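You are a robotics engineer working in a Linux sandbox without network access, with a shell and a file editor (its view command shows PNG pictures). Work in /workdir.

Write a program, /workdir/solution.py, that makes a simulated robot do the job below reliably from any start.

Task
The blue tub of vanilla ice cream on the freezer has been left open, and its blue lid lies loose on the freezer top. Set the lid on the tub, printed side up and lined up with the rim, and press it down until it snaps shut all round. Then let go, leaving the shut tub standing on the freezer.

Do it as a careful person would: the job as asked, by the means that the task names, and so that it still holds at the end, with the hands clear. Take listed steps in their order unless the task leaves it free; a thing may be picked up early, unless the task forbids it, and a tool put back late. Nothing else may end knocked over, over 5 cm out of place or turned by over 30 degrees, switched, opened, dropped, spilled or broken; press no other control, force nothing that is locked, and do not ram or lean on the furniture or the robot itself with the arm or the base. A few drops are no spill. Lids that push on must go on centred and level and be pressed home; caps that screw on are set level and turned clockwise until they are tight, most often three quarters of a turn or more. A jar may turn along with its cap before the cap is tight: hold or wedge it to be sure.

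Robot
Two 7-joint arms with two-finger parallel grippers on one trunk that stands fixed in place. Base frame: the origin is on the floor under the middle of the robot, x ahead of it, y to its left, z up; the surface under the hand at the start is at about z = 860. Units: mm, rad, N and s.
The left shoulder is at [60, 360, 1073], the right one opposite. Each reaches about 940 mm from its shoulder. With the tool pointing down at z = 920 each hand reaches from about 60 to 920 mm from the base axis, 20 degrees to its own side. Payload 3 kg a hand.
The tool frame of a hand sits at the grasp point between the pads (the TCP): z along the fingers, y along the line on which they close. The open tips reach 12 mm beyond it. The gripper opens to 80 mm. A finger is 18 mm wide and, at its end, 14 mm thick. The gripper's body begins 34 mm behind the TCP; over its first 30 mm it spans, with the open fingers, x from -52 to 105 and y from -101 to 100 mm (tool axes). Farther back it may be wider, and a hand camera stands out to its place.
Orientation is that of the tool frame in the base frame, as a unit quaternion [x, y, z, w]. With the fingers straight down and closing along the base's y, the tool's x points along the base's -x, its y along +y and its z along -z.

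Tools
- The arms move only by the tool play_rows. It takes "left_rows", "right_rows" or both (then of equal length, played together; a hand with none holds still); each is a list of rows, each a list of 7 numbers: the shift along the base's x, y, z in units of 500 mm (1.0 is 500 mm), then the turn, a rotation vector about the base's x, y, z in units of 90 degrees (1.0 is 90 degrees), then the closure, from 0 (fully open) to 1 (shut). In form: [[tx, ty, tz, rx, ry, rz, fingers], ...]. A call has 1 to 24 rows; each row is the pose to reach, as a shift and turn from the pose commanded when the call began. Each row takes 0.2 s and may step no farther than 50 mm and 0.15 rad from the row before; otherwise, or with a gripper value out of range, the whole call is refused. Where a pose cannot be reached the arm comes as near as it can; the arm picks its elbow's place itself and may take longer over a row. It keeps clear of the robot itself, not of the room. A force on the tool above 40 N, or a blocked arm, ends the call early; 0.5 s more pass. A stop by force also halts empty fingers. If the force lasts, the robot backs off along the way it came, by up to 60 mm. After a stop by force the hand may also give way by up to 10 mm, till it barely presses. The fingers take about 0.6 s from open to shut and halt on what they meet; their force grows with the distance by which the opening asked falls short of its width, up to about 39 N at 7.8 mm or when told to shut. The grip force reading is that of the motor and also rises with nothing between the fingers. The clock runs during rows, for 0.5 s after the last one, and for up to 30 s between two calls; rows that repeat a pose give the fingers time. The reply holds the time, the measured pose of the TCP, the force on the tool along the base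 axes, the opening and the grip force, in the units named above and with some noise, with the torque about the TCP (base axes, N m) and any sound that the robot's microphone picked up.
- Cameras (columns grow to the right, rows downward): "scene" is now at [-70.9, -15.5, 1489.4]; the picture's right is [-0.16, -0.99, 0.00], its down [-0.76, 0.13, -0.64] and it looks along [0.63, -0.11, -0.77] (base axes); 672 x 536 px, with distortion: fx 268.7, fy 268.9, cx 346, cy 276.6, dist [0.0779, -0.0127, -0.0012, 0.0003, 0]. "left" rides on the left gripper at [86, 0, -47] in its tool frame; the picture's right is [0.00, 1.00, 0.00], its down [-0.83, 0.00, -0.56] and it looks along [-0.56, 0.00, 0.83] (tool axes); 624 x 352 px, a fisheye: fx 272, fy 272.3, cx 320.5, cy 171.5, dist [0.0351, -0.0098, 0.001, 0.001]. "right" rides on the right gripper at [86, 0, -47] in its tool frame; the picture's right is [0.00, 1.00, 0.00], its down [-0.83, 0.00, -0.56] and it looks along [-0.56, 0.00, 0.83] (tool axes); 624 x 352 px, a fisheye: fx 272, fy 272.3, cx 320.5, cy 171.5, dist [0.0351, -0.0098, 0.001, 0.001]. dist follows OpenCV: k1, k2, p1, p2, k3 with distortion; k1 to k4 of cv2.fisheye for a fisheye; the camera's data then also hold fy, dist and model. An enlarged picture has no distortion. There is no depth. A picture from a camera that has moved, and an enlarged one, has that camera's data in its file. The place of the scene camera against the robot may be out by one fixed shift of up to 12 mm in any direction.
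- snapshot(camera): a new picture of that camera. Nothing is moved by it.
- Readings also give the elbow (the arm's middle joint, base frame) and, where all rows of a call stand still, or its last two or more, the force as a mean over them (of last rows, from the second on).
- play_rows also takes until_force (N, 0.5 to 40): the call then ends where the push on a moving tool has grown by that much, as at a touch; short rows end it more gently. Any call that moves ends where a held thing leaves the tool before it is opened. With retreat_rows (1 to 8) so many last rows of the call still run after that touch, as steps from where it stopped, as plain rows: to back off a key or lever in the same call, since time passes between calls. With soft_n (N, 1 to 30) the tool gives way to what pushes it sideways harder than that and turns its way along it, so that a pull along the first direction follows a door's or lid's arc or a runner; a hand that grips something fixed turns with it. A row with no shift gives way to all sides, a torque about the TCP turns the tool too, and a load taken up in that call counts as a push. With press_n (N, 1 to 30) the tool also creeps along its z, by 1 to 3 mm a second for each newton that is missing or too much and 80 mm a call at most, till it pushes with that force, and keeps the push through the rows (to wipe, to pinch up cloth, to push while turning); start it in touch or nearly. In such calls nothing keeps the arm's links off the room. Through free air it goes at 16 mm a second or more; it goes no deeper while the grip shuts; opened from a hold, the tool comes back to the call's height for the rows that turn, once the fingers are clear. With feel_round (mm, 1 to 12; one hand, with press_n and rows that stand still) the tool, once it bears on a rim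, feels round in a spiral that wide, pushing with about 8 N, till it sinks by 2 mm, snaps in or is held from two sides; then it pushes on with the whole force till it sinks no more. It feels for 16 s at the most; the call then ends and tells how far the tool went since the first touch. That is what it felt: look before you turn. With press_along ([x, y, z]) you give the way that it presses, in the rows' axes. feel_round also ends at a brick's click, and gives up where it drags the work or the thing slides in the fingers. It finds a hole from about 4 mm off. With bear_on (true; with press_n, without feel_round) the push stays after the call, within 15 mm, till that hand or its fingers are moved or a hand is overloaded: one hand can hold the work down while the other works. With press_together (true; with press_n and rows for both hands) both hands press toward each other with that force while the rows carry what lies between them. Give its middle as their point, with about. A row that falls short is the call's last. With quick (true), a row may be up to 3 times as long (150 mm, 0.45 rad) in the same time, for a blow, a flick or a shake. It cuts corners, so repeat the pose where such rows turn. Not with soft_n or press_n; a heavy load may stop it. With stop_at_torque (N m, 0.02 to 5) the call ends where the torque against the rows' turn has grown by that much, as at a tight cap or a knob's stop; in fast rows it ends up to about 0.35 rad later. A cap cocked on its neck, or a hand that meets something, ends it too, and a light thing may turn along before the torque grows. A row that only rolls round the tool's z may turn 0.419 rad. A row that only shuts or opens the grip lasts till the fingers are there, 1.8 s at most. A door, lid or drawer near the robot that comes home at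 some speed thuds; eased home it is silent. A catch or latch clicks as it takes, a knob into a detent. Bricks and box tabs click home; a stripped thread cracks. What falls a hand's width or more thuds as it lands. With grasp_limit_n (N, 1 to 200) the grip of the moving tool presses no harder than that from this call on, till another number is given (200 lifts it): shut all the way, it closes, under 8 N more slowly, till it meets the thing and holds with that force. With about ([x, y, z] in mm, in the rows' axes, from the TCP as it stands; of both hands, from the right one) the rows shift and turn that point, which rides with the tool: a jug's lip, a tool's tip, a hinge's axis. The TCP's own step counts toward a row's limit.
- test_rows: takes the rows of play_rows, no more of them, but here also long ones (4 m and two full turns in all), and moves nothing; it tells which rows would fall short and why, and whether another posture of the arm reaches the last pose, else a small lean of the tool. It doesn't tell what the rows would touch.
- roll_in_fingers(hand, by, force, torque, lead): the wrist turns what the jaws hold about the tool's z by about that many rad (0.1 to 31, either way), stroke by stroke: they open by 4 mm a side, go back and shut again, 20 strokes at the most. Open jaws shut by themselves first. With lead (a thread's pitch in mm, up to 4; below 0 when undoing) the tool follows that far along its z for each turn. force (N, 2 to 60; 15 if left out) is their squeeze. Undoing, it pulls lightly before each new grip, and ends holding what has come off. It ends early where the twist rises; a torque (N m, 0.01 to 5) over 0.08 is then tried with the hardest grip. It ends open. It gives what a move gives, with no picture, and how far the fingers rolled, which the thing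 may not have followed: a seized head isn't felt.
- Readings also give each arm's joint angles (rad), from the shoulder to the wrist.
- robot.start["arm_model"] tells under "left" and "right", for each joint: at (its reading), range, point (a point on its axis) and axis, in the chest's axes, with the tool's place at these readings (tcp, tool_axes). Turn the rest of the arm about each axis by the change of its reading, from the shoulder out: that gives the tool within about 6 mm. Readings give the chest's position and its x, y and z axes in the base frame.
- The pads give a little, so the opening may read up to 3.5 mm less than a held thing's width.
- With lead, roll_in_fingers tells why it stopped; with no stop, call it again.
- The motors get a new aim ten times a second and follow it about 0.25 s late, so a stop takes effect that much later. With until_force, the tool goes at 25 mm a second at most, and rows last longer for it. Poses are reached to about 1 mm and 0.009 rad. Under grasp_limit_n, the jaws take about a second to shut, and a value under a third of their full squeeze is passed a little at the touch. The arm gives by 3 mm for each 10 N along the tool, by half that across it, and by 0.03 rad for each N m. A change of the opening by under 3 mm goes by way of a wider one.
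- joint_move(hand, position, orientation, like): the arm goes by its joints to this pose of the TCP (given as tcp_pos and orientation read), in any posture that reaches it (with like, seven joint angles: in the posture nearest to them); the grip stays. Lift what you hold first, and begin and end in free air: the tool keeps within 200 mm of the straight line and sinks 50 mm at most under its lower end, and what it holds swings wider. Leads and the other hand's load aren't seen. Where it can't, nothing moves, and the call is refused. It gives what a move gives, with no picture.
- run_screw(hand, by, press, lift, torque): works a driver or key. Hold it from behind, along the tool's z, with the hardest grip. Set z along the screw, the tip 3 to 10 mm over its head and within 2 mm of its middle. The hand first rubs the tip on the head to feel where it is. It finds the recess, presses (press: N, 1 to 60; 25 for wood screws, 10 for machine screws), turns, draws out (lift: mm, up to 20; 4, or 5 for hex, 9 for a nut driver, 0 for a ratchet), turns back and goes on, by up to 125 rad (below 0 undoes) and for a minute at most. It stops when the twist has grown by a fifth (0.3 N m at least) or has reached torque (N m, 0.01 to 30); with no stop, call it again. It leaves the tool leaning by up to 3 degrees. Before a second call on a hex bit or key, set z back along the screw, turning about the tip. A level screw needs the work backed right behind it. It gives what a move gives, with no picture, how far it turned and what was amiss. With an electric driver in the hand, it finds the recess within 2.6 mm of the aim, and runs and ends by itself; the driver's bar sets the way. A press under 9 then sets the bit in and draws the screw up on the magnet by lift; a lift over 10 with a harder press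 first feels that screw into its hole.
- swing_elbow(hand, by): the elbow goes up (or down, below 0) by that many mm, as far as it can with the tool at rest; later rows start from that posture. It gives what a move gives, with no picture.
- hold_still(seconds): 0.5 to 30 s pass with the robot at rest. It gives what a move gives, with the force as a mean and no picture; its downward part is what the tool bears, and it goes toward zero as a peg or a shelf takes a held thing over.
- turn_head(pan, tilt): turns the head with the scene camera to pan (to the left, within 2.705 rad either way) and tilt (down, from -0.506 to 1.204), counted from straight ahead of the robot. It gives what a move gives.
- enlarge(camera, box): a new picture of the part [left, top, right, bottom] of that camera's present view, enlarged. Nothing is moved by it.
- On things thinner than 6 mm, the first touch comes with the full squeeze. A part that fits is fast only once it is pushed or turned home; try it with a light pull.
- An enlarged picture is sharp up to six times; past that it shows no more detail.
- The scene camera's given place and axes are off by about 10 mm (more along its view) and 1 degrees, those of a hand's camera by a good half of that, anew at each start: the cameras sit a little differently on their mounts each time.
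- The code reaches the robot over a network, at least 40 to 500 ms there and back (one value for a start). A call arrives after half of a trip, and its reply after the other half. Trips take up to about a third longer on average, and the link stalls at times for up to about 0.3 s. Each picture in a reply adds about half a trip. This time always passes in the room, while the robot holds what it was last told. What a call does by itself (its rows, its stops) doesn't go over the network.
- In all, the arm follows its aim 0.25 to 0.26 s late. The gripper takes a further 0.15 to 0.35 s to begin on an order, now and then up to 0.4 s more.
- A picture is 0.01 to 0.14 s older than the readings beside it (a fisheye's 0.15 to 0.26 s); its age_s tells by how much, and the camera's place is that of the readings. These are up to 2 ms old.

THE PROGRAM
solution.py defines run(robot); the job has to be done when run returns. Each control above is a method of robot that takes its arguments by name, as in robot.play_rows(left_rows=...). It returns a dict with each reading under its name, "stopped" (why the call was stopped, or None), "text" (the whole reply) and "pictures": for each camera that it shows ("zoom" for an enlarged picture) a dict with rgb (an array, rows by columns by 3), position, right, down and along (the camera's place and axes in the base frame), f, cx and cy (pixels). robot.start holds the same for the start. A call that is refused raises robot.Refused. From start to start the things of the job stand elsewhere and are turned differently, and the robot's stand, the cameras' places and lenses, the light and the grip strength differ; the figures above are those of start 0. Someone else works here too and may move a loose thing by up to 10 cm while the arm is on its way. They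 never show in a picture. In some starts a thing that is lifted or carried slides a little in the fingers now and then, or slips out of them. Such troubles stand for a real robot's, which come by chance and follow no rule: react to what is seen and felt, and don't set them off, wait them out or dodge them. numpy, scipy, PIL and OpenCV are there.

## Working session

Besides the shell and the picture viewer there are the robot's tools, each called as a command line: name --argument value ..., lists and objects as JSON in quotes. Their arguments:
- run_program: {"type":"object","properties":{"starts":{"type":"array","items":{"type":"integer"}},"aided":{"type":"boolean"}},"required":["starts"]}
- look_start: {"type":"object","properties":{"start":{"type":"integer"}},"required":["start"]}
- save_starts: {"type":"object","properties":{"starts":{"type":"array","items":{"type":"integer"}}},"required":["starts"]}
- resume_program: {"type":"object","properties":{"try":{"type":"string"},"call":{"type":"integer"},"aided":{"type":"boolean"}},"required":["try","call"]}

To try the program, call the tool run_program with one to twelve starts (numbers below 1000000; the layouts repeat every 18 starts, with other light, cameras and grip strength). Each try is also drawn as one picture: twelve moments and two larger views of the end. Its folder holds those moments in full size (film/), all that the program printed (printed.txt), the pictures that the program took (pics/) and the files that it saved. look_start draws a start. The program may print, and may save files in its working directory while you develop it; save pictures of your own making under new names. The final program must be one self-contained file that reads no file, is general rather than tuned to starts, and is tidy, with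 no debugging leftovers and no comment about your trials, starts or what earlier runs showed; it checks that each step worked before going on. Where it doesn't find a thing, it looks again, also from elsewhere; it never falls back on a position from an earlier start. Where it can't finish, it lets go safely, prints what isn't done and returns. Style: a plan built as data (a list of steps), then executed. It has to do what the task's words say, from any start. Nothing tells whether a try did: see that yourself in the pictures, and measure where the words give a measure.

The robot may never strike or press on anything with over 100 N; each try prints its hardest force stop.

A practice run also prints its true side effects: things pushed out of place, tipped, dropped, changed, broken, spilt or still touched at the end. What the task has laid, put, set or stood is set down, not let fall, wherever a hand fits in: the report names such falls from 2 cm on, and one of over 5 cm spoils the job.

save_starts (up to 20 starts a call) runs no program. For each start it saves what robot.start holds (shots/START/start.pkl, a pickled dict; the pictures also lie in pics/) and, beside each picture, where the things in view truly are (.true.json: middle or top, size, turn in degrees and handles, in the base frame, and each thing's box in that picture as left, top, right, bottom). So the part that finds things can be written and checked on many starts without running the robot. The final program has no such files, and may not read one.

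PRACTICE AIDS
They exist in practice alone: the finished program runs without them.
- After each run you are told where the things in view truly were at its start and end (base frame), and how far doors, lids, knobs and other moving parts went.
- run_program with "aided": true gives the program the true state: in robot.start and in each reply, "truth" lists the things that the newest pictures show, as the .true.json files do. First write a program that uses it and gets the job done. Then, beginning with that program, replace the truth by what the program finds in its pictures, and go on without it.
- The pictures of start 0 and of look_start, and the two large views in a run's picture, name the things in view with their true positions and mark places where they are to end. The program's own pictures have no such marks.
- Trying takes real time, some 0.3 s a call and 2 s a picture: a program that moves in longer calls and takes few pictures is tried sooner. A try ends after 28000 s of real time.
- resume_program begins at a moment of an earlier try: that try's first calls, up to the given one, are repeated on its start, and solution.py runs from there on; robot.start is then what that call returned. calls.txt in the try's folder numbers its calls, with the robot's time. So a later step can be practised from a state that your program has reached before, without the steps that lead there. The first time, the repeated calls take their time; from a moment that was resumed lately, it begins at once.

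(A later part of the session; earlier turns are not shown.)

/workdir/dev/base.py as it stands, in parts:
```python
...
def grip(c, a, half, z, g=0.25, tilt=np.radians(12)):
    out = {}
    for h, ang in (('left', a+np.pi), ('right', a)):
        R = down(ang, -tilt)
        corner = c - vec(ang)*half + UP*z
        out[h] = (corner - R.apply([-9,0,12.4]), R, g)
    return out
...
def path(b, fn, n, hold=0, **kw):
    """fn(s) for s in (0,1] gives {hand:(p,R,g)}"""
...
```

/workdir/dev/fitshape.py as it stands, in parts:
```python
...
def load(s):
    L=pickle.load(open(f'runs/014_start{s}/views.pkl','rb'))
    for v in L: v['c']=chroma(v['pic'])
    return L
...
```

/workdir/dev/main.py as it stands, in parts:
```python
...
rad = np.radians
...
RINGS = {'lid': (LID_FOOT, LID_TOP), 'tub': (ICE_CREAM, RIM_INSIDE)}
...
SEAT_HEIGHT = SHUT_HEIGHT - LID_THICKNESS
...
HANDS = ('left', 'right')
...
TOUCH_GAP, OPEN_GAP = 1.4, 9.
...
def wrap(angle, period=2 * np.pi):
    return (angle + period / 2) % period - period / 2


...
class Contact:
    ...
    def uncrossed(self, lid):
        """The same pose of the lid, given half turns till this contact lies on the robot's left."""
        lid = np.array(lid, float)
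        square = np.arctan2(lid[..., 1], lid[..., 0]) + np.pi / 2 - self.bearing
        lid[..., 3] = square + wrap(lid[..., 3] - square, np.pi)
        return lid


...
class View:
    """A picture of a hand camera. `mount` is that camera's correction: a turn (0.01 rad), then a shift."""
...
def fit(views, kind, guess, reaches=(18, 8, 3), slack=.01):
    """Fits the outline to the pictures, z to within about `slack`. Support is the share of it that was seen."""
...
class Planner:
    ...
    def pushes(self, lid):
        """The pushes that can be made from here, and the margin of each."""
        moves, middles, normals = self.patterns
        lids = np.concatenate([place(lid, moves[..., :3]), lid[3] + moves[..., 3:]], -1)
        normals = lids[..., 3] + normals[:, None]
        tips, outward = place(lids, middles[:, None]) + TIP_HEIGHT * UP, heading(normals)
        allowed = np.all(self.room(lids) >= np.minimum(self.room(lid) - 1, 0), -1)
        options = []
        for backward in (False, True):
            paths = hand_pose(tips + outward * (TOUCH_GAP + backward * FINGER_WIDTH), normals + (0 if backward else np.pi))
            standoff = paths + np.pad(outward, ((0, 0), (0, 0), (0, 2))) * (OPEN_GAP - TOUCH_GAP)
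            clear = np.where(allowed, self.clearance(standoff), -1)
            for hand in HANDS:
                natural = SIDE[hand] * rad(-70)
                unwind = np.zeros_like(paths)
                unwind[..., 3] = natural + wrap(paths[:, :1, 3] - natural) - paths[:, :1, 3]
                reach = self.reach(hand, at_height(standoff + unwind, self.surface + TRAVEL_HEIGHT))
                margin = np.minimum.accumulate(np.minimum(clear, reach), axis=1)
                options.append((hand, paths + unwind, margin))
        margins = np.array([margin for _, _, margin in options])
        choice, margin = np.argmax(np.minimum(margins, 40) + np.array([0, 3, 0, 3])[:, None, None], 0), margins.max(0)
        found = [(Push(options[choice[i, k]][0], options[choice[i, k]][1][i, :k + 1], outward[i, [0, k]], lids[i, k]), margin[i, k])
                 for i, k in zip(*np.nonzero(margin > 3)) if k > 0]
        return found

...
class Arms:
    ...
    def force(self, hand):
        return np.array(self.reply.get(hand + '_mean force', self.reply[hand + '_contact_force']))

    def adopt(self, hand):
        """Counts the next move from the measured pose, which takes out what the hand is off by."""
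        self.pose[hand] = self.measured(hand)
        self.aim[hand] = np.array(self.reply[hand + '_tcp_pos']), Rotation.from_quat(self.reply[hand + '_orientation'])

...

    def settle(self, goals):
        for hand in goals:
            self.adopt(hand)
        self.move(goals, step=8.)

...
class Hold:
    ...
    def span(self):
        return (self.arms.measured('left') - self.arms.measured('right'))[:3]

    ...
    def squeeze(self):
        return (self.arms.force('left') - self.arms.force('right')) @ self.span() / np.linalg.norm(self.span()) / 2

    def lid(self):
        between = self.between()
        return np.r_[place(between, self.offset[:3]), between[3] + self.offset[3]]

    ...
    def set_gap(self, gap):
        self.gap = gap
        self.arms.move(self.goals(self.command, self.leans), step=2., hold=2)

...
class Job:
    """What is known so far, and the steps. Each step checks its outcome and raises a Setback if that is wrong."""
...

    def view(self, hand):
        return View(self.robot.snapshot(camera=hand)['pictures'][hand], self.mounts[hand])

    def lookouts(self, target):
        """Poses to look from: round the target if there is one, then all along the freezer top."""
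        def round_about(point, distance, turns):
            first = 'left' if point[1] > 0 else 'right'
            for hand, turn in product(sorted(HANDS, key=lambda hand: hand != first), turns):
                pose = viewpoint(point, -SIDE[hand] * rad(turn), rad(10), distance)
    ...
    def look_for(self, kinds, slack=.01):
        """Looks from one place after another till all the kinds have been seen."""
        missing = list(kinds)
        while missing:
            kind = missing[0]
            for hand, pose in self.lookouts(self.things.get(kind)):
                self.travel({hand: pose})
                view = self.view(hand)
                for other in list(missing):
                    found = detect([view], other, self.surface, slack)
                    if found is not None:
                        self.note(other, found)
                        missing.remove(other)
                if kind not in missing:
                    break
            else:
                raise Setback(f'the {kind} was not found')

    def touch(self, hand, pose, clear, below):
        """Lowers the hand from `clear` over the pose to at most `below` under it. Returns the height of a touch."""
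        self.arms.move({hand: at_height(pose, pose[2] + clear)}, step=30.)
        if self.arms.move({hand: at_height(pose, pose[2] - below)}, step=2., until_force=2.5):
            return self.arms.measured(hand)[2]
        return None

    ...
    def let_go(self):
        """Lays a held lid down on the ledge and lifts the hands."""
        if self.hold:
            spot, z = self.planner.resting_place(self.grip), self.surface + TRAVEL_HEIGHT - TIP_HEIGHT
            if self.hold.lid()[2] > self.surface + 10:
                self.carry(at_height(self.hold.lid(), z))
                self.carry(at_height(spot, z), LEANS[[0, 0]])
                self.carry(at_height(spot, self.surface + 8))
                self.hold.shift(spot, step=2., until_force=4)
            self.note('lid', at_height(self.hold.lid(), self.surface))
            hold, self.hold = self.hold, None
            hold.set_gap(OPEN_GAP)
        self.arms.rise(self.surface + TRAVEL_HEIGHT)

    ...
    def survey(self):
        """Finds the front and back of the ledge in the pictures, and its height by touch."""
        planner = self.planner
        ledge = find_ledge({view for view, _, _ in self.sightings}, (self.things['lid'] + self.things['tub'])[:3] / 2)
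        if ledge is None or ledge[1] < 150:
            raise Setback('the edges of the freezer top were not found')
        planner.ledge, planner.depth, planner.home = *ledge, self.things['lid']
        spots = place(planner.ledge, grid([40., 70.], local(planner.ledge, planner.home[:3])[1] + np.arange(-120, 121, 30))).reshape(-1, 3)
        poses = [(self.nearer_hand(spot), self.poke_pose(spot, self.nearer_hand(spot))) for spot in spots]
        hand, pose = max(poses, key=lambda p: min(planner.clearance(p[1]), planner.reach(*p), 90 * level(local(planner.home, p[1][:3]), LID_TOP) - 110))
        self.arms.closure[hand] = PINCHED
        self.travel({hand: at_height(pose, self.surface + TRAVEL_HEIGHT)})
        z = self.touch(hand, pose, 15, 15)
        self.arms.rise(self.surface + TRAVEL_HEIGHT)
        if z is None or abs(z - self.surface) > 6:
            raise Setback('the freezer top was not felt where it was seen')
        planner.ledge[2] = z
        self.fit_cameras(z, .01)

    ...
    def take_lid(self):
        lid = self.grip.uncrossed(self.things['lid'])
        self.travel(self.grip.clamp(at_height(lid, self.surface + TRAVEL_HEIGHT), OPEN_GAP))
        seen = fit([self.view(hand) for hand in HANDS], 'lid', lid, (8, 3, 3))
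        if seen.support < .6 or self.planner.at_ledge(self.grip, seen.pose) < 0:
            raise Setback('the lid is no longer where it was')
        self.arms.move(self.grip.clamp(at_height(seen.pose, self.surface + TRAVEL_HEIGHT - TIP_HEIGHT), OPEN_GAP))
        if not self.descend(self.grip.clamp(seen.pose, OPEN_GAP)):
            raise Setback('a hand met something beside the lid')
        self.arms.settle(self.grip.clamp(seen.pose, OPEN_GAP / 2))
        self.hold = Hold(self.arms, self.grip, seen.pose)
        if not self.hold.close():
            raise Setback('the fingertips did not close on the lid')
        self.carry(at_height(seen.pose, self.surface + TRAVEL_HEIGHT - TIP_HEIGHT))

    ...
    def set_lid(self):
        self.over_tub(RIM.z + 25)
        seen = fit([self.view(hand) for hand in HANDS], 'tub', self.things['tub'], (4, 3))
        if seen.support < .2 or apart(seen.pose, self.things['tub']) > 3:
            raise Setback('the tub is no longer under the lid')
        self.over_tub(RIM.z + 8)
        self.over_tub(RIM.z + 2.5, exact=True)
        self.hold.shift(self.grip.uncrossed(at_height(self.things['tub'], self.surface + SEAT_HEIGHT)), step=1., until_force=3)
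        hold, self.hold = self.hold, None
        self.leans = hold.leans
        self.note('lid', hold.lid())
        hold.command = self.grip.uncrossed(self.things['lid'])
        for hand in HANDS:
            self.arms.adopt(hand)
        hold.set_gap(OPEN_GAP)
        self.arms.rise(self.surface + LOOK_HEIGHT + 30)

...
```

```bash
cd /workdir; cat > dev/debug.py <<'E'


# ======== development logging ========
import pickle, time
_T = {}
def _fmt(p): return np.round(np.asarray(p) * [1, 1, 1, 57.296] - [0, 0, 860, 0], 1).tolist()
def _true(kind):
    t = _T.get('lid' if kind == 'lid' else 'ice cream tub')
    return None if t is None else np.array([*t['centre'][:2], t['foot_top_z'][0], rad(t['yaw'])])
def _err(kind, p):
    t = _true(kind)
    return '' if t is None else f" err {np.round(np.r_[(p - t)[:3], np.degrees(wrap(p[3] - t[3], np.pi))], 1).tolist()}"
class _Robot:
    def __init__(s, r): s.r, s.start, s.Refused, s.t, s.n = r, r.start, r.Refused, 0, 0
    def __getattr__(s, name):
        def call(**kw):
            rep = getattr(s.r, name)(**kw); s.n += 1
            for t in rep.get('truth') or []: _T[t['name']] = t
            s.t = rep.get('time', s.t)
            odd = [l for l in rep['text'].split('\n') if any(w in l for w in ('heard', 'leant', 'short', 'hardest', 'left the'))]
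            if odd: print('      !', s.n, s.t, odd)
            return rep
        return call
def _wrapm(cls, name, after):
    old = getattr(cls, name)
    def new(self, *a, **k):
        r = old(self, *a, **k); after(self, r, *a, **k); return r
    setattr(cls, name, new)
_wrapm(Job, 'note', lambda j, r, kind, p: print('   note', kind, _fmt(p), _err(kind, p)))
_wrapm(Job, 'fit_cameras', lambda j, r, *a: print('   mounts', {h: np.round(m, 1).tolist() for h, m in j.mounts.items()}, len(j.sightings)))
_wrapm(Job, 'touch', lambda j, r, *a: print('   touch', r and round(r - 860, 2)))
_wrapm(Planner, 'next_push', lambda p, r, *a: print('   push', r and (r.hand, round(np.degrees(r.path[0, 3])), len(r.path), _fmt(r.lid))))
_wrapm(Hold, 'close', lambda h, r: print('   close', r, 'grip', round(np.degrees(h.grip.normal)), 'gap', round(h.gap, 1), 'F', round(h.squeeze(), 1), 'slack', round(np.hypot(*h.span()[:2]) / 2 - np.linalg.norm(h.grip.middle), 2), 'offset', np.round(h.offset * [1, 1, 1, 57.3], 2).tolist(), 'dz', round(h.span()[2], 1)))
_wrapm(Hold, 'shift', lambda h, r, t, *a, **k: print('      shift', _fmt(t), 'off', np.round((h.lid() - t) * [1, 1, 1, 57.3], 2).tolist(), 'F', round(h.squeeze(), 1), 'dz', round(h.span()[2] - h.rise_at_rest, 1), 'Fz', [round(h.arms.force(x)[2], 1) for x in HANDS], r or ''))
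_ledge = find_ledge
def find_ledge(views, middle):
    r = _ledge(views, middle); print('   ledge', r and (_fmt(r[0]), round(r[1], 1))); return r
_view = Job.view
_V = []
def _v(j, hand):
    v = _view(j, hand)
    _V.append(dict(picture=v.picture, mount=v.mount.copy(), hand=hand, lid=_true('lid'), tub=_true('tub'), held=j.hold and j.hold.lid(), things=dict(j.things), surface=j.surface, call=j.robot.n))
    if j.hold and hand == 'right': print('   held', _fmt(j.hold.lid()), _err('lid', j.hold.lid()))
    return v
Job.view = _v
def _logged(step):
    def action(job):
        print(f'== {step.name} t={job.robot.t} call={job.robot.n} cpu={time.process_time():.0f}'); step.action(job)
    return step._replace(action=action)
PLAN = [_logged(s) for s in PLAN]
_run = run
def run(robot):
    try: _run(_Robot(robot))
    finally: pickle.dump(_V, open('views.pkl', 'wb'))
E
cat dev/main.py dev/debug.py > solution.py
```

```text
(no output)
```

run_program --starts '[3]' --aided true

```text
start 3: the program ran to its end; ended at 275 s after 167 calls; force stops 1, the hardest at 40 N; side effects: none; picture: runs/017_start3/film.png
truly, at the start (base frame, mm): ice cream tub middle [692.0, 168.0, 905.0], turned 68.0 degrees; lid middle [700.0, -150.0, 865.0], turned -90.0 degrees
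truly, at the end (base frame, mm): ice cream tub middle [693.0, 166.0, 905.0], turned 69.0 degrees; lid middle [693.0, 166.0, 949.0], turned -112.0 degrees
truly, parts that move: left chest thermostat dial turns from 0 (shut) to 180 (open) degrees: 90 at the start, 90 to 90 on the way, 90 at the end; left freezer lid turns from 0 (shut) to 56 (open) degrees: -0 at the start, -0 to -0 on the way, -0 at the end; left carton flap turns from 0 (shut) to 190 (open) degrees: 234.1 at the start, 234.1 to 234.1 on the way, 234.1 at the end
4(0.2)] True
   note lid [691.9, 166.7, 85.7, 67.9]  err [-0.1, 0.7, -0.3, -0.1]
      ! 132 218.7 ['stops so far: 1, the hardest at 40 N']
      ! 133 220.1 ['stops so far: 1, the hardest at 40 N']
== press it shut t=220.1 call=133 cpu=21
   note lid [691.9, 166.4, 84.8, 68.0]  err [-0.1, 0.4, -0.2, 0.0]
      ! 136 224.4 ['stops so far: 1, the hardest at 40 N']
      ! 137 229.2 ['stops so far: 1, the hardest at 40 N']
      ! 138 230.2 ['stops so far: 1, the hardest at 40 N']
      ! 139 232.2 ['heard: snap', 'stops so far: 1, the hardest at 40 N']
   touch 94.08
touch 0 0 94.2 True
      ! 140 234.0 ['stops so far: 1, the hardest at 40 N']
      ! 141 234.8 ['stops so far: 1, the hardest at 40 N']
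      ! 142 236.1 ['stops so far: 1, the hardest at 40 N']
      ! 143 238.1 ['stops so far: 1, the hardest at 40 N']
   touch 94.37
touch 58 34 94.5 True
      ! 144 240.2 ['stops so far: 1, the hardest at 40 N']
      ! 145 241.0 ['stops so far: 1, the hardest at 40 N']
      ! 146 242.0 ['stops so far: 1, the hardest at 40 N']
      ! 147 244.0 ['stops so far: 1, the hardest at 40 N']
   touch 94.19
touch 0 38 94.3 True
      ! 148 246.0 ['stops so far: 1, the hardest at 40 N']
      ! 149 246.8 ['stops so far: 1, the hardest at 40 N']
      ! 150 247.8 ['stops so far: 1, the hardest at 40 N']
      ! 151 249.7 ['stops so far: 1, the hardest at 40 N']
   touch 94.14
touch -58 34 94.2 True
      ! 152 251.8 ['stops so far: 1, the hardest at 40 N']
      ! 153 252.6 ['stops so far: 1, the hardest at 40 N']
      ! 154 253.8 ['stops so far: 1, the hardest at 40 N']
      ! 155 255.9 ['stops so far: 1, the hardest at 40 N']
   touch 94.11
touch -58 -34 94.2 True
      ! 156 257.7 ['stops so far: 1, the hardest at 40 N']
      ! 157 258.5 ['stops so far: 1, the hardest at 40 N']
      ! 158 259.5 ['stops so far: 1, the hardest at 40 N']
      ! 159 261.7 ['stops so far: 1, the hardest at 40 N']
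   touch 93.95
touch 0 -38 94.0 True
      ! 160 263.5 ['stops so far: 1, the hardest at 40 N']
      ! 161 264.3 ['stops so far: 1, the hardest at 40 N']
      ! 162 265.3 ['stops so far: 1, the hardest at 40 N']
      ! 163 267.4 ['stops so far: 1, the hardest at 40 N']
   touch 94.2
touch 58 -34 94.3 True
      ! 164 269.8 ['stops so far: 1, the hardest at 40 N']
      ! 165 270.6 ['stops so far: 1, the hardest at 40 N']
== end t=270.6 call=165 cpu=22
      ! 166 271.6 ['stops so far: 1, the hardest at 40 N']
      ! 167 274.6 ['stops so far: 1, the hardest at 40 N']
```

```bash
cd /workdir; sed -i "s/for w in ('heard', 'leant', 'short', 'hardest', 'left the'))\]/for w in ('heard', 'leant', 'short', 'left the'))]/" dev/debug.py; grep -v "\['stops so far" runs/017_start3/printed.txt | cut -c1-260 | head -120
```

```text
== find the things t=0 call=0 cpu=1
   note lid [705.9, -154.0, -15.9, 90.2] 
   note tub [691.7, 169.1, -11.3, 69.7] 
   note lid [699.9, -147.0, -12.4, 90.8] 
   note tub [688.9, 176.4, -15.0, 68.8] 
== calibrate the cameras t=0 call=0 cpu=1
Could not calibrate the cameras: the pictures do not agree on where the things are
== find the things t=34.2 call=22 cpu=6
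   note lid [700.8, -148.4, -11.0, 91.0]  err [0.8, 1.6, -11.0, 1.0]
   note tub [690.2, 176.1, -15.9, 68.8]  err [-1.8, 8.1, -15.9, 0.8]
== calibrate the cameras t=39.2 call=24 cpu=6
Could not calibrate the cameras: the pictures do not agree on where the things are
== find the things t=74.4 call=46 cpu=11
   note lid [701.0, -148.5, -10.3, 90.9]  err [1.0, 1.5, -10.3, 0.9]
   note tub [690.7, 175.2, -14.8, 68.7]  err [-1.3, 7.2, -14.8, 0.7]
== calibrate the cameras t=80.0 call=48 cpu=11
   note lid [699.4, -150.2, 0.8, 89.8]  err [-0.6, -0.2, 0.8, -0.2]
   note tub [691.7, 167.5, 0.8, 68.3]  err [-0.3, -0.5, 0.8, 0.3]
   mounts {'left': [0.0, -0.2, -0.9, -2.6, 5.7, -9.4], 'right': [1.1, 1.2, -1.7, 1.1, 3.4, -7.3]} 13
== survey the freezer top t=112.8 call=70 cpu=15
   ledge ([499.6, 8.7, 0.8, 0.0], np.float64(266.0))
Could not survey the freezer top: stopped in row 10 (right hand): the force on the tool passed its limit at 40 N (the readings are from after the stop); the commanded pose is now the measured one
== find the things t=121.4 call=73 cpu=15
   note lid [701.4, -151.5, 0.7, 89.6]  err [1.4, -1.5, 0.7, -0.4]
   note tub [695.1, 169.1, -1.5, 67.0]  err [3.1, 1.1, -1.5, -1.0]
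== calibrate the cameras t=125.0 call=76 cpu=15
   note lid [699.8, -149.7, -0.5, 89.8]  err [-0.2, 0.3, -0.5, -0.2]
   note tub [691.9, 167.8, -0.5, 68.2]  err [-0.1, -0.2, -0.5, 0.2]
   mounts {'left': [0.3, -0.0, -0.8, -2.1, 4.5, -8.6], 'right': [1.4, 1.2, -1.8, 0.9, 1.4, -6.2]} 13
== survey the freezer top t=160.7 call=98 cpu=20
   ledge ([499.8, 9.1, -0.5, 0.0], np.float64(266.0))
   touch -0.1
   note lid [699.9, -149.6, -0.1, 89.8]  err [-0.1, 0.4, -0.1, -0.2]
   note tub [691.9, 167.8, -0.1, 68.3]  err [-0.1, -0.2, -0.1, 0.3]
   mounts {'left': [0.2, -0.1, -0.8, -2.4, 5.0, -8.9], 'right': [1.3, 1.2, -1.8, 0.9, 1.8, -6.4]} 13
== make room t=171.6 call=102 cpu=21
   note lid [700.0, -150.8, -0.1, 89.7]  err [-0.0, -0.8, -0.1, -0.3]
   note tub [691.8, 165.5, -0.1, 67.9]  err [-0.2, -2.5, -0.1, -0.1]
== take the lid t=174.1 call=104 cpu=21
   close True grip 0 gap -3.1 F 6.6 slack 0.29 offset [0.22, 0.49, -5.13, 0.03] dz 0.7
      shift [700.0, -150.5, 134.9, 89.8] off [-0.17, 0.76, 0.34, -0.31] F 7.1 dz -0.1 Fz [np.float64(0.3), np.float64(0.5)] 
== bring the lid over the tub t=200.4 call=118 cpu=21
      shift [699.8, -149.8, 139.9, 89.5] off [0.74, 0.2, -0.36, -0.09] F 7.7 dz -0.9 Fz [np.float64(0.4), np.float64(-0.2)] 
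      shift [697.6, -44.5, 148.0, 82.2] off [-0.57, -0.18, 0.21, 0.58] F 7.0 dz 1.6 Fz [np.float64(-0.4), np.float64(-0.2)] 
      shift [694.7, 60.5, 156.5, 75.0] off [-0.18, -0.37, -0.09, -0.14] F 6.9 dz 2.7 Fz [np.float64(0.2), np.float64(0.0)] 
      shift [691.8, 165.5, 164.9, 67.9] off [0.21, 1.1, 0.06, 0.25] F 11.2 dz -1.5 Fz [np.float64(0.0), np.float64(0.3)] 
   held [692.0, 166.6, 165.0, 68.1]  err [0.0, 0.6, -0.0, -0.9]
   note tub [691.3, 166.3, -0.1, 67.9]  err [-0.7, -1.7, -0.1, -0.1]
== set the lid on the rim t=208.2 call=124 cpu=21
      shift [691.3, 166.3, 113.9, 67.9] off [-0.28, -0.81, -0.44, 0.03] F 9.1 dz 1.8 Fz [np.float64(-0.3), np.float64(-0.2)] 
   held [691.0, 165.5, 113.5, 67.9]  err [0.0, 0.5, 0.5, -1.1]
      shift [691.3, 166.3, 96.9, 67.9] off [-0.28, 0.6, 0.07, 0.03] F 7.3 dz -1.9 Fz [np.float64(-0.2), np.float64(-0.3)] 
      shift [691.3, 166.3, 91.4, 67.9] off [1.03, -0.36, -0.22, 0.0] F 7.1 dz -0.6 Fz [np.float64(-0.1), np.float64(0.1)] 
      shift [691.3, 166.3, 91.4, 67.9] off [-0.22, 0.14, 0.02, 0.02] F 8.0 dz 0.4 Fz [np.float64(-0.3), np.float64(-0.2)] 
      shift [691.3, 166.3, 84.7, 67.9] off [0.63, 0.39, 1.0, 0.03] F 2.7 dz 0.2 Fz [np.float64(0.7), np.float64(0.2)] True
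   note lid [691.9, 166.7, 85.7, 67.9]  err [-0.1, 0.7, -0.3, -0.1]
== press it shut t=220.1 call=133 cpu=21
   note lid [691.9, 166.4, 84.8, 68.0]  err [-0.1, 0.4, -0.2, 0.0]
      ! 139 232.2 ['heard: snap', 'stops so far: 1, the hardest at 40 N']
   touch 94.08
touch 0 0 94.2 True
   touch 94.37
touch 58 34 94.5 True
   touch 94.19
touch 0 38 94.3 True
   touch 94.14
touch -58 34 94.2 True
   touch 94.11
touch -58 -34 94.2 True
   touch 93.95
touch 0 -38 94.0 True
   touch 94.2
touch 58 -34 94.3 True
== end t=270.6 call=165 cpu=22
```

View /workdir/runs/017_start3/film.png

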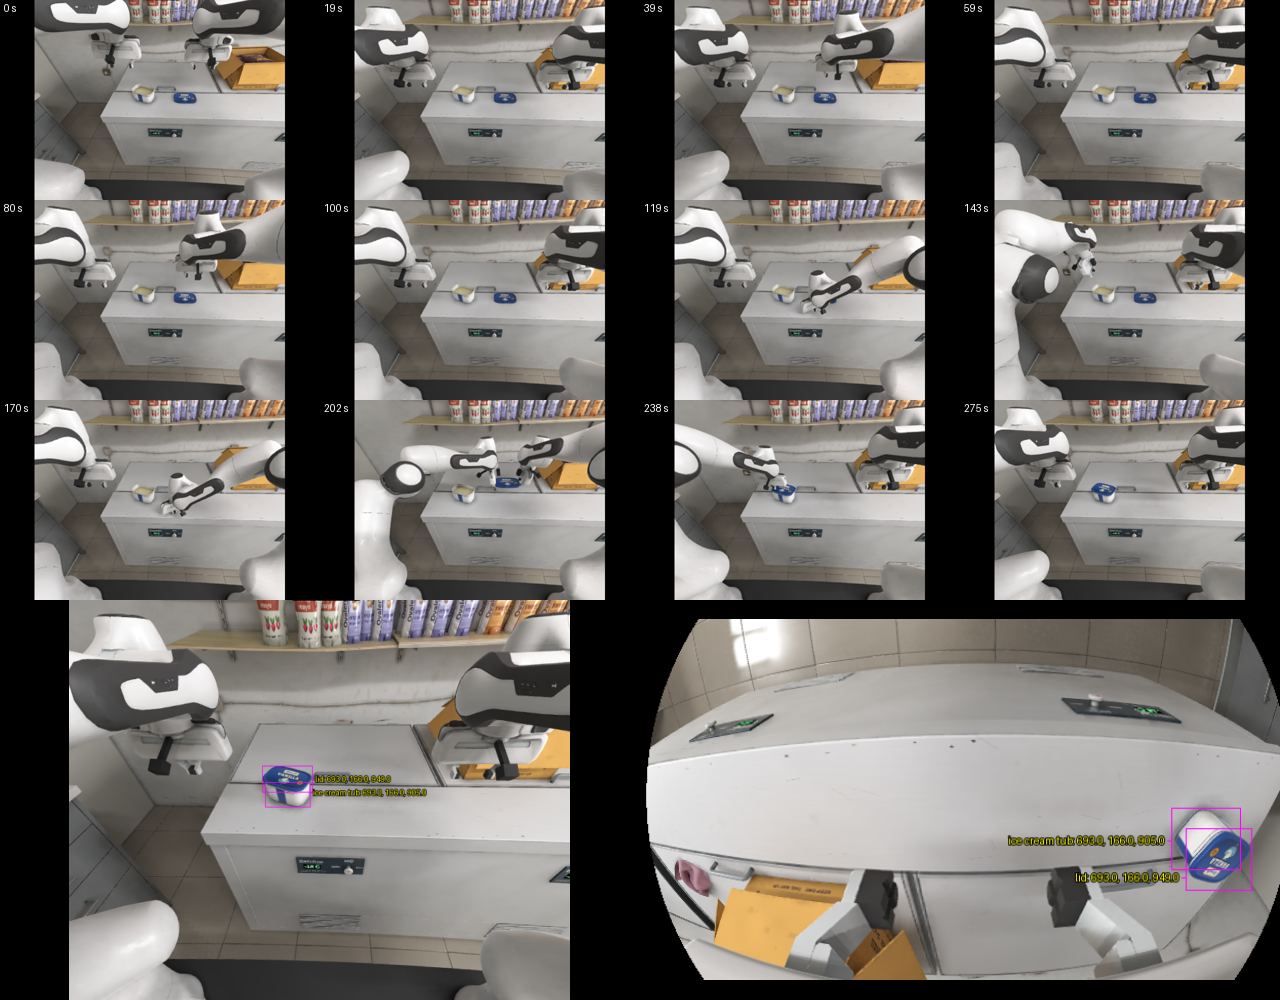

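```bash
cd /workdir; cat > dev/t_cal.py <<'E'
import sys, pickle; sys.path.insert(0,'dev')
from main import *
V=pickle.load(open(sys.argv[1]+'/views.pkl','rb')); M={v['hand']:v['mount'] for v in V}
for i,v in enumerate(V):
    w=View(v['picture'],M[v['hand']]); out=[]
    for k in RINGS:
        if v[k] is None: continue
        g=v[k].copy(); s=fit([w],k,g,(8,3,3))
        if s.support>.2: out.append(f"{k} {s.support:.2f} {np.round((s.pose-g)[[0,1,3]]*[1,1,57.3],1)}")
    print(i,v['call'],v['hand'][0],v['picture']['age_s'],*out)
E
python3 dev/t_cal.py runs/017_start3; sed -n 68,76p runs/017_start3/calls.txt
```

```text
0 3 l 0.194 lid 0.98 [-0.7  0.8  0. ] tub 0.78 [-0.7  0.   0.3]
1 5 l 0.204 lid 0.97 [-1.   0.7  0.1] tub 1.00 [-0.9  0.5  0.3]
2 7 l 0.19 lid 0.68 [ 2.7 -1.3  1.8] tub 0.88 [0.4 0.8 1.1]
3 9 l 0.203 lid 1.00 [ 0.6  0.4 -0. ] tub 0.21 [1.2 1.4 0.3]
4 11 l 0.196 lid 0.24 [-2.5 -2.8 -4.3] tub 0.81 [-0.7 -1.1  0.6]
5 14 r 0.244 lid 0.97 [0.7 0.2 0.1] tub 0.84 [ 0.8 -0.6 -0.2]
6 16 r 0.247 lid 1.00 [-1.3 -0.6 -0.1] tub 0.28 [-2.4 -3.   0.7]
7 18 r 0.221 lid 0.91 [-1.  -1.6 -0.6]
8 20 r 0.23 lid 0.34 [-2.7  0.6 -0.9] tub 0.85 [-0.6 -1.4 -0.8]
9 22 r 0.243 lid 1.00 [-0.1 -0.8 -0.5] tub 0.24 [1.  9.5 2.8]
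10 24 r 0.243 lid 1.00 [ 0.5 -1.2 -0.4] tub 0.80 [ 0.  -2.4 -0.1]
11 27 l 0.2 lid 1.00 [ 1.  -2.3  0.1] tub 0.75 [ 1.6 -0.7  0.4]
12 29 l 0.197 lid 0.92 [-0.8  2.6  0.2] tub 1.00 [-0.6  1.4  0.3]
13 31 l 0.19 lid 0.59 [ 2.  -0.7  2. ] tub 0.89 [-0.2  0.6  0.9]
14 33 l 0.196 lid 1.00 [-0.1 -0.6  0.3]
15 35 l 0.189 lid 0.23 [-2.5 -3.  -4.7] tub 0.78 [-0.  -0.8  0.4]
16 38 r 0.217 lid 0.86 [-1.3  0.3 -0.1] tub 0.85 [-0.7 -2.5 -0.1]
17 40 r 0.217 lid 1.00 [-0.7 -0.9 -0.2] tub 0.29 [-1.5 -3.9  0.7]
18 42 r 0.243 lid 0.91 [-0.6 -1.7 -0.6]
19 44 r 0.236 lid 0.35 [-3.3  1.2 -0.9] tub 0.85 [-1.2 -1.1 -0.7]
20 46 r 0.223 lid 1.00 [-0.3 -0.3 -0.5] tub 0.23 [-0.6 11.5  1.6]
21 48 r 0.236 lid 1.00 [ 1.1 -1.4 -0.5] tub 0.80 [ 1.4 -2.1 -0.5]
22 51 l 0.19 lid 0.99 [ 0.4 -1.8  0.2] tub 0.84 [ 0.2 -0.6  0.5]
23 53 l 0.196 lid 0.95 [-1.3  0.1  0. ] tub 0.99 [-0.5 -0.6  0.1]
24 55 l 0.183 lid 0.63 [ 1.7 -2.   1.8] tub 0.89 [ 0.  -0.4  0.9]
25 57 l 0.196 lid 1.00 [-0.6 -0.7 -0.1]
26 59 l 0.212 lid 0.33 [-1.9 -6.  -3.1] tub 0.77 [ 0.1 -0.9  0.7]
27 62 r 0.23 lid 0.95 [-0.3  1.   0.1] tub 0.85 [-0.8 -0.7 -0. ]
28 64 r 0.233 lid 1.00 [-1.2 -0.3 -0.2] tub 0.30 [-1.9 -3.   0.7]
29 66 r 0.226 lid 0.91 [-0.9 -1.  -0.5]
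30 68 r 0.233 lid 0.35 [-4.   1.9 -1.2] tub 0.85 [-0.7 -2.  -0.6]
31 70 r 0.216 lid 1.00 [-0.3 -0.1 -0.6] tub 0.23 [ 1.1 10.5  2.2]
32 76 r 0.235 lid 1.00 [ 1.3 -1.7 -0.5] tub 0.80 [ 1.1 -2.2 -0.7]
33 79 l 0.202 lid 0.97 [-0.5 -0.1  0.1] tub 0.88 [-0.2 -0.3  0.3]
34 81 l 0.205 lid 0.98 [-0.   0.   0.2] tub 1.00 [-0.1  0.1  0.3]
35 83 l 0.188 lid 0.76 [ 1.7 -0.4  1.8] tub 0.89 [-0.1  0.4  0.8]
36 85 l 0.191 lid 1.00 [-0.5  0.2 -0.2] tub 0.23 [1.1 0.6 0.4]
37 87 l 0.194 lid 0.32 [-2.4 -1.5 -2.8] tub 0.78 [-0.2 -0.4  0.3]
38 90 r 0.232 lid 0.88 [0.9 1.5 0. ] tub 0.87 [ 0.4  0.  -0. ]
39 92 r 0.219 lid 1.00 [-0.1  0.7 -0.4] tub 0.33 [ 0.1 -1.6  0.4]
40 94 r 0.219 lid 0.92 [-0.6 -0.3 -0.4]
41 96 r 0.222 lid 0.34 [-3.2  2.4 -1.1] tub 0.86 [-0.1 -0.9 -0.8]
42 98 r 0.238 lid 0.98 [ 0.1  0.3 -0.6]
43 104 r 0.243 lid 1.00 [-0.1 -0.8 -0.3] tub 0.81 [-0.3 -2.6 -0.1]
44 108 l 0.184 lid 0.71 [-0.4 -0.5 -0.3]
45 109 r 0.219 lid 1.00 [ 0.3 -0.6 -0.5]
46 123 l 0.192 lid 0.25 [-3.2 -2.2 -1.3] tub 0.82 [-1.  -1.3  0.1]
47 124 r 0.227 lid 0.51 [-1.4  0.4 -1.5] tub 0.88 [-0.6 -2.  -0.2]
48 126 l 0.195 lid 0.23 [-5.1 -5.9  0.1]
49 127 r 0.23 lid 0.30 [-3.8 -1.5  0.8] tub 0.33 [-1.2 -2.9  0.1]
50 134 l 0.187 lid 0.54 [-0.2  0.5  0.4]
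51 135 r 0.222 lid 0.97 [ 0.1  0.2 -0.4]
68 109.7 s snapshot
69 112.8 s play_rows
70 112.9 s snapshot
71 117.3 s play_rows
72 119.0 s play_rows
73 121.4 s play_rows
74 123.0 s play_rows
75 125.0 s play_rows
76 125.2 s snapshot
```

```bash
cd /workdir; python3 - <<'E'
import re
s=open('dev/main.py').read()
s=s.replace('''    def view(self, hand):
        return View(self.robot.snapshot(camera=hand)['pictures'][hand], self.mounts[hand])
''','''    def view(self, hand):
        return View(self.robot.snapshot(camera=hand)['pictures'][hand], self.mounts[hand])

    def views(self, hands=HANDS):
        """Fresh pictures. A picture is older than the pose that comes with it, so the arms first come to rest."""
        self.arms.rest()
        return [self.view(hand) for hand in hands]
''')
s=s.replace('view = self.view(hand)','view, = self.views([hand])').replace('[self.view(hand) for hand in HANDS]','self.views()')
s=s.replace('''    def settle(self, goals):''','''    def rest(self):
        self.reply = self.robot.hold_still(seconds=.7)

    def settle(self, goals):''')
s=s.replace("self.surface + SEAT_HEIGHT)), step=1., until_force=3)","self.surface + SEAT_HEIGHT + .8)), step=1.5)")
s=s.replace("step=2., until_force=2.5","step=1., until_force=2.5").replace("z = self.touch(hand, pose, 15, 15)","z = self.touch(hand, pose, 6, 6)")
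s=s.replace("""        for hand in HANDS:
            self.arms.adopt(hand)
        hold.set_gap(OPEN_GAP)""","""        hold.set_gap(OPEN_GAP)""").replace("        hold.command = self.grip.uncrossed(self.things['lid'])\n","")
open('dev/main.py','w').write(s)
E
cat dev/main.py dev/debug.py > solution.py
```

```text
(no output)
```

run_program --starts '[0,1,5]' --aided true

```text
start 0: the program ran to its end; ended at 683 s after 417 calls; force stops 0; side effects: none; picture: runs/018_start0/film.png
truly, at the start (base frame, mm): ice cream tub middle [694.0, 72.0, 905.0], turned -94.0 degrees; lid middle [700.0, -150.0, 865.0], turned -90.0 degrees
truly, at the end (base frame, mm): ice cream tub middle [694.0, 72.0, 905.0], turned -94.0 degrees; lid middle [700.0, -150.0, 865.0], turned -90.0 degrees; left carton flap middle [974.0, -498.0, 1020.0], turned to 234.1 degrees (shut 0.0, open 190.0)
truly, parts that move: left chest thermostat dial turns from 0 (shut) to 180 (open) degrees: 90 at the start, 90 to 90 on the way, 90 at the end; left freezer lid turns from 0 (shut) to 56 (open) degrees: -0 at the start, -0 to -0 on the way, -0 at the end; left carton flap turns from 0 (shut) to 190 (open) degrees: 234.1 at the start, 234.1 to 234.1 on the way, 234.1 at the end
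0.8, -2.8, -0.1]
   note tub [695.3, 72.0, -3.7, 86.7]  err [1.3, 0.0, -3.7, 0.7]
== calibrate the cameras t=458.9 call=280 cpu=39
   note lid [700.7, -150.3, -1.1, 89.9]  err [0.7, -0.3, -1.1, -0.1]
   note tub [695.0, 71.3, -1.1, 86.4]  err [1.0, -0.7, -1.1, 0.4]
   mounts {'left': [-0.6, -0.3, -0.6, 7.7, 5.4, -10.0], 'right': [-0.0, 0.4, -0.5, 3.8, 4.3, 15.0]} 17
== survey the freezer top t=508.8 call=312 cpu=43
   ledge ([653.8, -39.5, -1.1, 0.0], np.float64(112.0))
Could not survey the freezer top: the edges of the freezer top were not found
== find the things t=508.8 call=312 cpu=43
   note lid [700.5, -150.6, -2.0, 89.8]  err [0.5, -0.6, -2.0, -0.2]
   note tub [695.6, 71.7, -2.6, 86.6]  err [1.6, -0.3, -2.6, 0.6]
== calibrate the cameras t=515.8 call=315 cpu=43
   note lid [700.6, -150.3, -0.9, 89.9]  err [0.6, -0.3, -0.9, -0.1]
   note tub [694.8, 71.4, -0.9, 86.5]  err [0.8, -0.6, -0.9, 0.5]
   mounts {'left': [-0.7, -0.3, -0.6, 7.7, 5.9, -10.1], 'right': [-0.0, 0.5, -0.5, 4.1, 4.4, 14.9]} 17
== survey the freezer top t=565.9 call=347 cpu=47
   ledge ([655.7, -39.5, -0.9, -0.5], np.float64(112.0))
Could not survey the freezer top: the edges of the freezer top were not found
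== find the things t=565.9 call=347 cpu=47
   note lid [700.3, -150.9, -1.5, 89.8]  err [0.3, -0.9, -1.5, -0.2]
   note tub [695.7, 71.7, -2.9, 86.5]  err [1.7, -0.3, -2.9, 0.5]
== calibrate the cameras t=572.6 call=350 cpu=48
   note lid [700.7, -150.3, -1.0, 89.9]  err [0.7, -0.3, -1.0, -0.1]
   note tub [694.9, 71.4, -1.0, 86.4]  err [0.9, -0.6, -1.0, 0.4]
   mounts {'left': [-0.5, -0.1, -0.7, 8.1, 5.0, -9.8], 'right': [0.0, 0.4, -0.5, 3.9, 4.3, 14.8]} 17
== survey the freezer top t=623.6 call=382 cpu=52
   ledge ([655.8, -39.5, -1.0, -0.5], np.float64(110.0))
Could not survey the freezer top: the edges of the freezer top were not found
== find the things t=623.6 call=382 cpu=52
   note lid [700.4, -150.8, -1.7, 89.7]  err [0.4, -0.8, -1.7, -0.3]
   note tub [695.4, 71.7, -2.6, 86.7]  err [1.4, -0.3, -2.6, 0.7]
== calibrate the cameras t=630.4 call=385 cpu=53
   note lid [700.7, -150.4, -1.0, 89.9]  err [0.7, -0.4, -1.0, -0.1]
   note tub [695.0, 71.2, -1.0, 86.4]  err [1.0, -0.8, -1.0, 0.4]
   mounts {'left': [-0.8, -0.3, -0.6, 7.7, 5.9, -9.7], 'right': [-0.0, 0.4, -0.5, 3.8, 4.3, 14.9]} 17
== survey the freezer top t=683.0 call=417 cpu=57
   ledge ([655.9, -39.6, -1.0, -0.5], np.float64(112.0))
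Could not survey the freezer top: the edges of the freezer top were not found

start 1: the program ran to its end; ended at 448 s after 200 calls; force stops 0; side effects: none; picture: runs/018_start1/film.png
truly, at the start (base frame, mm): ice cream tub middle [674.0, 21.0, 905.0], turned 12.0 degrees; lid middle [700.0, -150.0, 865.0], turned -90.0 degrees
truly, at the end (base frame, mm): ice cream tub middle [676.0, 26.0, 905.0], turned 10.0 degrees; lid middle [676.0, 26.0, 949.0], turned -170.0 degrees
truly, parts that move: left chest thermostat dial turns from 0 (shut) to 180 (open) degrees: 90 at the start, 90 to 90 on the way, 90 at the end; left freezer lid turns from 0 (shut) to 56 (open) degrees: -0 at the start, -0 to -0 on the way, -0 at the end; left carton flap turns from 0 (shut) to 190 (open) degrees: 234.1 at the start, 234.1 to 234.1 on the way, 234.1 at the end
 -0.2, 55.4]  err [-0.2, 0.0, -0.2, 0.4]
   note tub [673.9, 20.5, -0.2, 11.4]  err [-0.1, -0.5, -0.2, -0.6]
== take the lid t=311.1 call=129 cpu=12
   close True grip 90 gap -1.8 F 7.7 slack 1.05 offset [0.7, 0.63, -5.66, 0.48] dz -1.4
      shift [575.3, -107.0, 134.8, 55.4] off [-0.87, -0.08, 0.62, -0.23] F 8.8 dz -1.8 Fz [np.float64(0.1), np.float64(0.6)] 
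== bring the lid over the tub t=344.7 call=144 cpu=12
      shift [574.4, -107.1, 139.8, 55.1] off [0.39, 0.33, -0.39, 0.1] F 7.2 dz 1.0 Fz [np.float64(0.2), np.float64(-0.1)] 
      shift [607.8, -64.3, 147.9, 40.6] off [0.48, -0.84, -1.44, 0.23] F 6.1 dz 3.2 Fz [np.float64(-0.0), np.float64(-0.4)] 
      shift [640.9, -21.9, 156.3, 26.0] off [1.25, 0.37, 0.42, 0.57] F 6.5 dz -0.8 Fz [np.float64(-0.3), np.float64(0.3)] 
      shift [673.9, 20.5, 164.8, 11.4] off [0.68, 0.94, 0.32, 0.04] F 6.1 dz 0.0 Fz [np.float64(0.1), np.float64(0.1)] 
   held [674.6, 21.5, 165.1, 11.5]  err [1.6, 0.5, 0.1, 0.5]
   note tub [676.3, 26.4, -0.2, 9.9]  err [0.3, 0.4, -0.2, -0.1]
      shift [676.3, 26.4, 164.8, 9.9] off [0.06, -0.61, 0.28, -0.16] F 6.5 dz -0.5 Fz [np.float64(0.0), np.float64(-0.0)] 
   held [676.4, 25.8, 165.1, 9.8]  err [1.4, 0.8, 0.1, 0.8]
   note tub [676.2, 26.4, -0.2, 10.0]  err [0.2, 0.4, -0.2, -0.0]
== set the lid on the rim t=359.6 call=155 cpu=12
      shift [676.2, 26.4, 113.8, 10.0] off [-1.16, 0.02, -0.07, 0.15] F 7.6 dz 0.6 Fz [np.float64(-0.1), np.float64(-0.0)] 
   held [675.0, 26.3, 113.7, 10.1]  err [1.0, 0.3, -0.3, 1.1]
      shift [676.2, 26.4, 96.8, 10.0] off [0.34, -0.0, -0.78, -0.13] F 7.2 dz -0.2 Fz [np.float64(-0.7), np.float64(-0.3)] 
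      shift [676.2, 26.4, 91.3, 10.0] off [-0.16, 0.6, 0.02, 0.06] F 6.4 dz -0.2 Fz [np.float64(-0.2), np.float64(0.0)] 
      shift [676.2, 26.4, 91.3, 10.0] off [0.09, -0.15, 0.47, -0.07] F 7.9 dz 0.5 Fz [np.float64(-0.2), np.float64(-0.3)] 
      shift [676.2, 26.4, 85.4, 10.0] off [0.38, 0.59, 0.06, 0.1] F 7.8 dz 0.3 Fz [np.float64(0.0), np.float64(-0.2)] 
   note lid [676.5, 27.0, 85.5, 10.1]  err [1.5, 1.0, 0.5, 1.1]
== press it shut t=376.7 call=165 cpu=12
   note lid [675.4, 26.6, 84.1, 9.1]  err [0.4, 0.6, -0.9, 0.1]
      ! 172 392.0 ['heard: snap']
   touch 93.99
touch 0 0 94.2 True
   touch 94.19
touch 58 34 94.4 True
   touch 94.09
touch 0 38 94.3 True
   touch 94.15
touch -58 34 94.4 True
   touch 94.06
touch -58 -34 94.3 True
   touch 94.21
touch 0 -38 94.4 True
   touch 93.99
touch 58 -34 94.2 True
== end t=443.6 call=198 cpu=13

start 5: the program ran to its end; ended at 250 s after 138 calls; force stops 0; side effects: none; picture: runs/018_start5/film.png
truly, at the start (base frame, mm): ice cream tub middle [648.0, 167.0, 905.0], turned 9.0 degrees; lid middle [700.0, -150.0, 865.0], turned -90.0 degrees
truly, at the end (base frame, mm): ice cream tub middle [627.0, 218.0, 905.0], turned 6.0 degrees; lid middle [626.0, 218.0, 949.0], turned -175.0 degrees
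truly, parts that move: left chest thermostat dial turns from 0 (shut) to 180 (open) degrees: 90 at the start, 90 to 90 on the way, 90 at the end; left freezer lid turns from 0 (shut) to 56 (open) degrees: -0 at the start, -0 to -0 on the way, -0 at the end; left carton flap turns from 0 (shut) to 190 (open) degrees: 234.1 at the start, 234.1 to 234.1 on the way, 234.1 at the end
 -0.1 Fz [np.float64(-0.2), np.float64(0.2)] 
      shift [647.2, 166.7, 164.9, 8.4] off [0.17, -0.15, 0.8, -0.09] F 6.1 dz 1.6 Fz [np.float64(0.2), np.float64(0.2)] 
   held [647.5, 166.9, 165.6, 8.4]  err [-1.5, 0.9, 1.6, 0.4]
   note tub [647.0, 166.6, -0.1, 8.7]  err [-1.0, -0.4, -0.1, -0.3]
== set the lid on the rim t=155.3 call=80 cpu=8
      shift [647.0, 166.6, 113.9, 8.7] off [-0.13, -0.34, -0.41, -0.05] F 6.7 dz -0.3 Fz [np.float64(-0.2), np.float64(-0.2)] 
   held [646.8, 166.3, 113.5, 8.6]  err [-1.2, 1.3, 0.5, 0.6]
Could not set the lid on the rim: the tub is no longer under the lid
== bring the lid over the tub t=159.2 call=84 cpu=8
      shift [646.8, 166.3, 139.9, 8.6] off [0.44, 0.35, -0.41, 0.06] F 8.1 dz 0.9 Fz [np.float64(0.0), np.float64(-0.2)] 
      shift [647.0, 166.6, 164.9, 8.7] off [0.05, 0.42, 0.51, 0.41] F 6.5 dz -1.2 Fz [np.float64(-0.0), np.float64(0.3)] 
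   held [647.1, 167.0, 165.3, 9.0]  err [-0.9, 1.0, 0.3, 1.0]
   note tub [625.5, 218.9, -0.1, 6.7]  err [-0.5, -0.1, -0.1, 0.7]
      shift [625.5, 218.9, 164.9, 6.7] off [-0.28, -0.67, -0.49, 0.11] F 8.9 dz 1.3 Fz [np.float64(-0.1), np.float64(0.4)] 
   held [625.3, 218.1, 164.4, 6.8]  err [-0.7, 1.1, 0.4, 0.8]
   note tub [625.4, 218.9, -0.1, 6.4]  err [-0.6, -0.1, -0.1, 0.4]
== set the lid on the rim t=168.7 call=93 cpu=8
      shift [625.4, 218.9, 113.9, 6.4] off [0.38, 0.77, 0.5, 0.07] F 10.1 dz -0.5 Fz [np.float64(0.0), np.float64(-0.2)] 
   held [625.7, 219.6, 114.4, 6.5]  err [-1.3, 1.6, 0.4, 1.5]
      shift [625.4, 218.9, 96.9, 6.4] off [-0.18, -0.16, -0.32, -0.36] F 8.0 dz -0.8 Fz [np.float64(-0.5), np.float64(-0.3)] 
      shift [625.4, 218.9, 91.4, 6.4] off [-0.07, -0.11, 0.18, 0.18] F 8.3 dz 0.9 Fz [np.float64(-0.2), np.float64(-0.3)] 
      shift [625.4, 218.9, 91.4, 6.4] off [0.13, 0.09, -0.07, 0.02] F 7.7 dz 0.2 Fz [np.float64(0.0), np.float64(-0.3)] 
      shift [625.4, 218.9, 85.5, 6.4] off [0.61, -0.3, 1.09, -0.11] F 8.9 dz 1.0 Fz [np.float64(3.5), np.float64(-0.2)] 
   note lid [626.0, 218.6, 86.6, 6.3]  err [-1.0, 1.6, 0.6, 1.3]
== press it shut t=183.6 call=103 cpu=8
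   note lid [624.7, 217.7, 84.5, 5.5]  err [-1.3, -0.3, -0.5, 0.5]
   touch 94.15
touch 0 0 94.3 False
      ! 111 200.3 ['heard: snap']
   touch 93.98
touch 58 34 94.1 True
   touch 94.1
touch 0 38 94.2 True
   touch 94.09
touch -58 34 94.2 True
   touch 94.07
touch -58 -34 94.2 True
   touch 94.09
touch 0 -38 94.2 True
   touch 94.08
touch 58 -34 94.2 True
== end t=245.9 call=136 cpu=8
```

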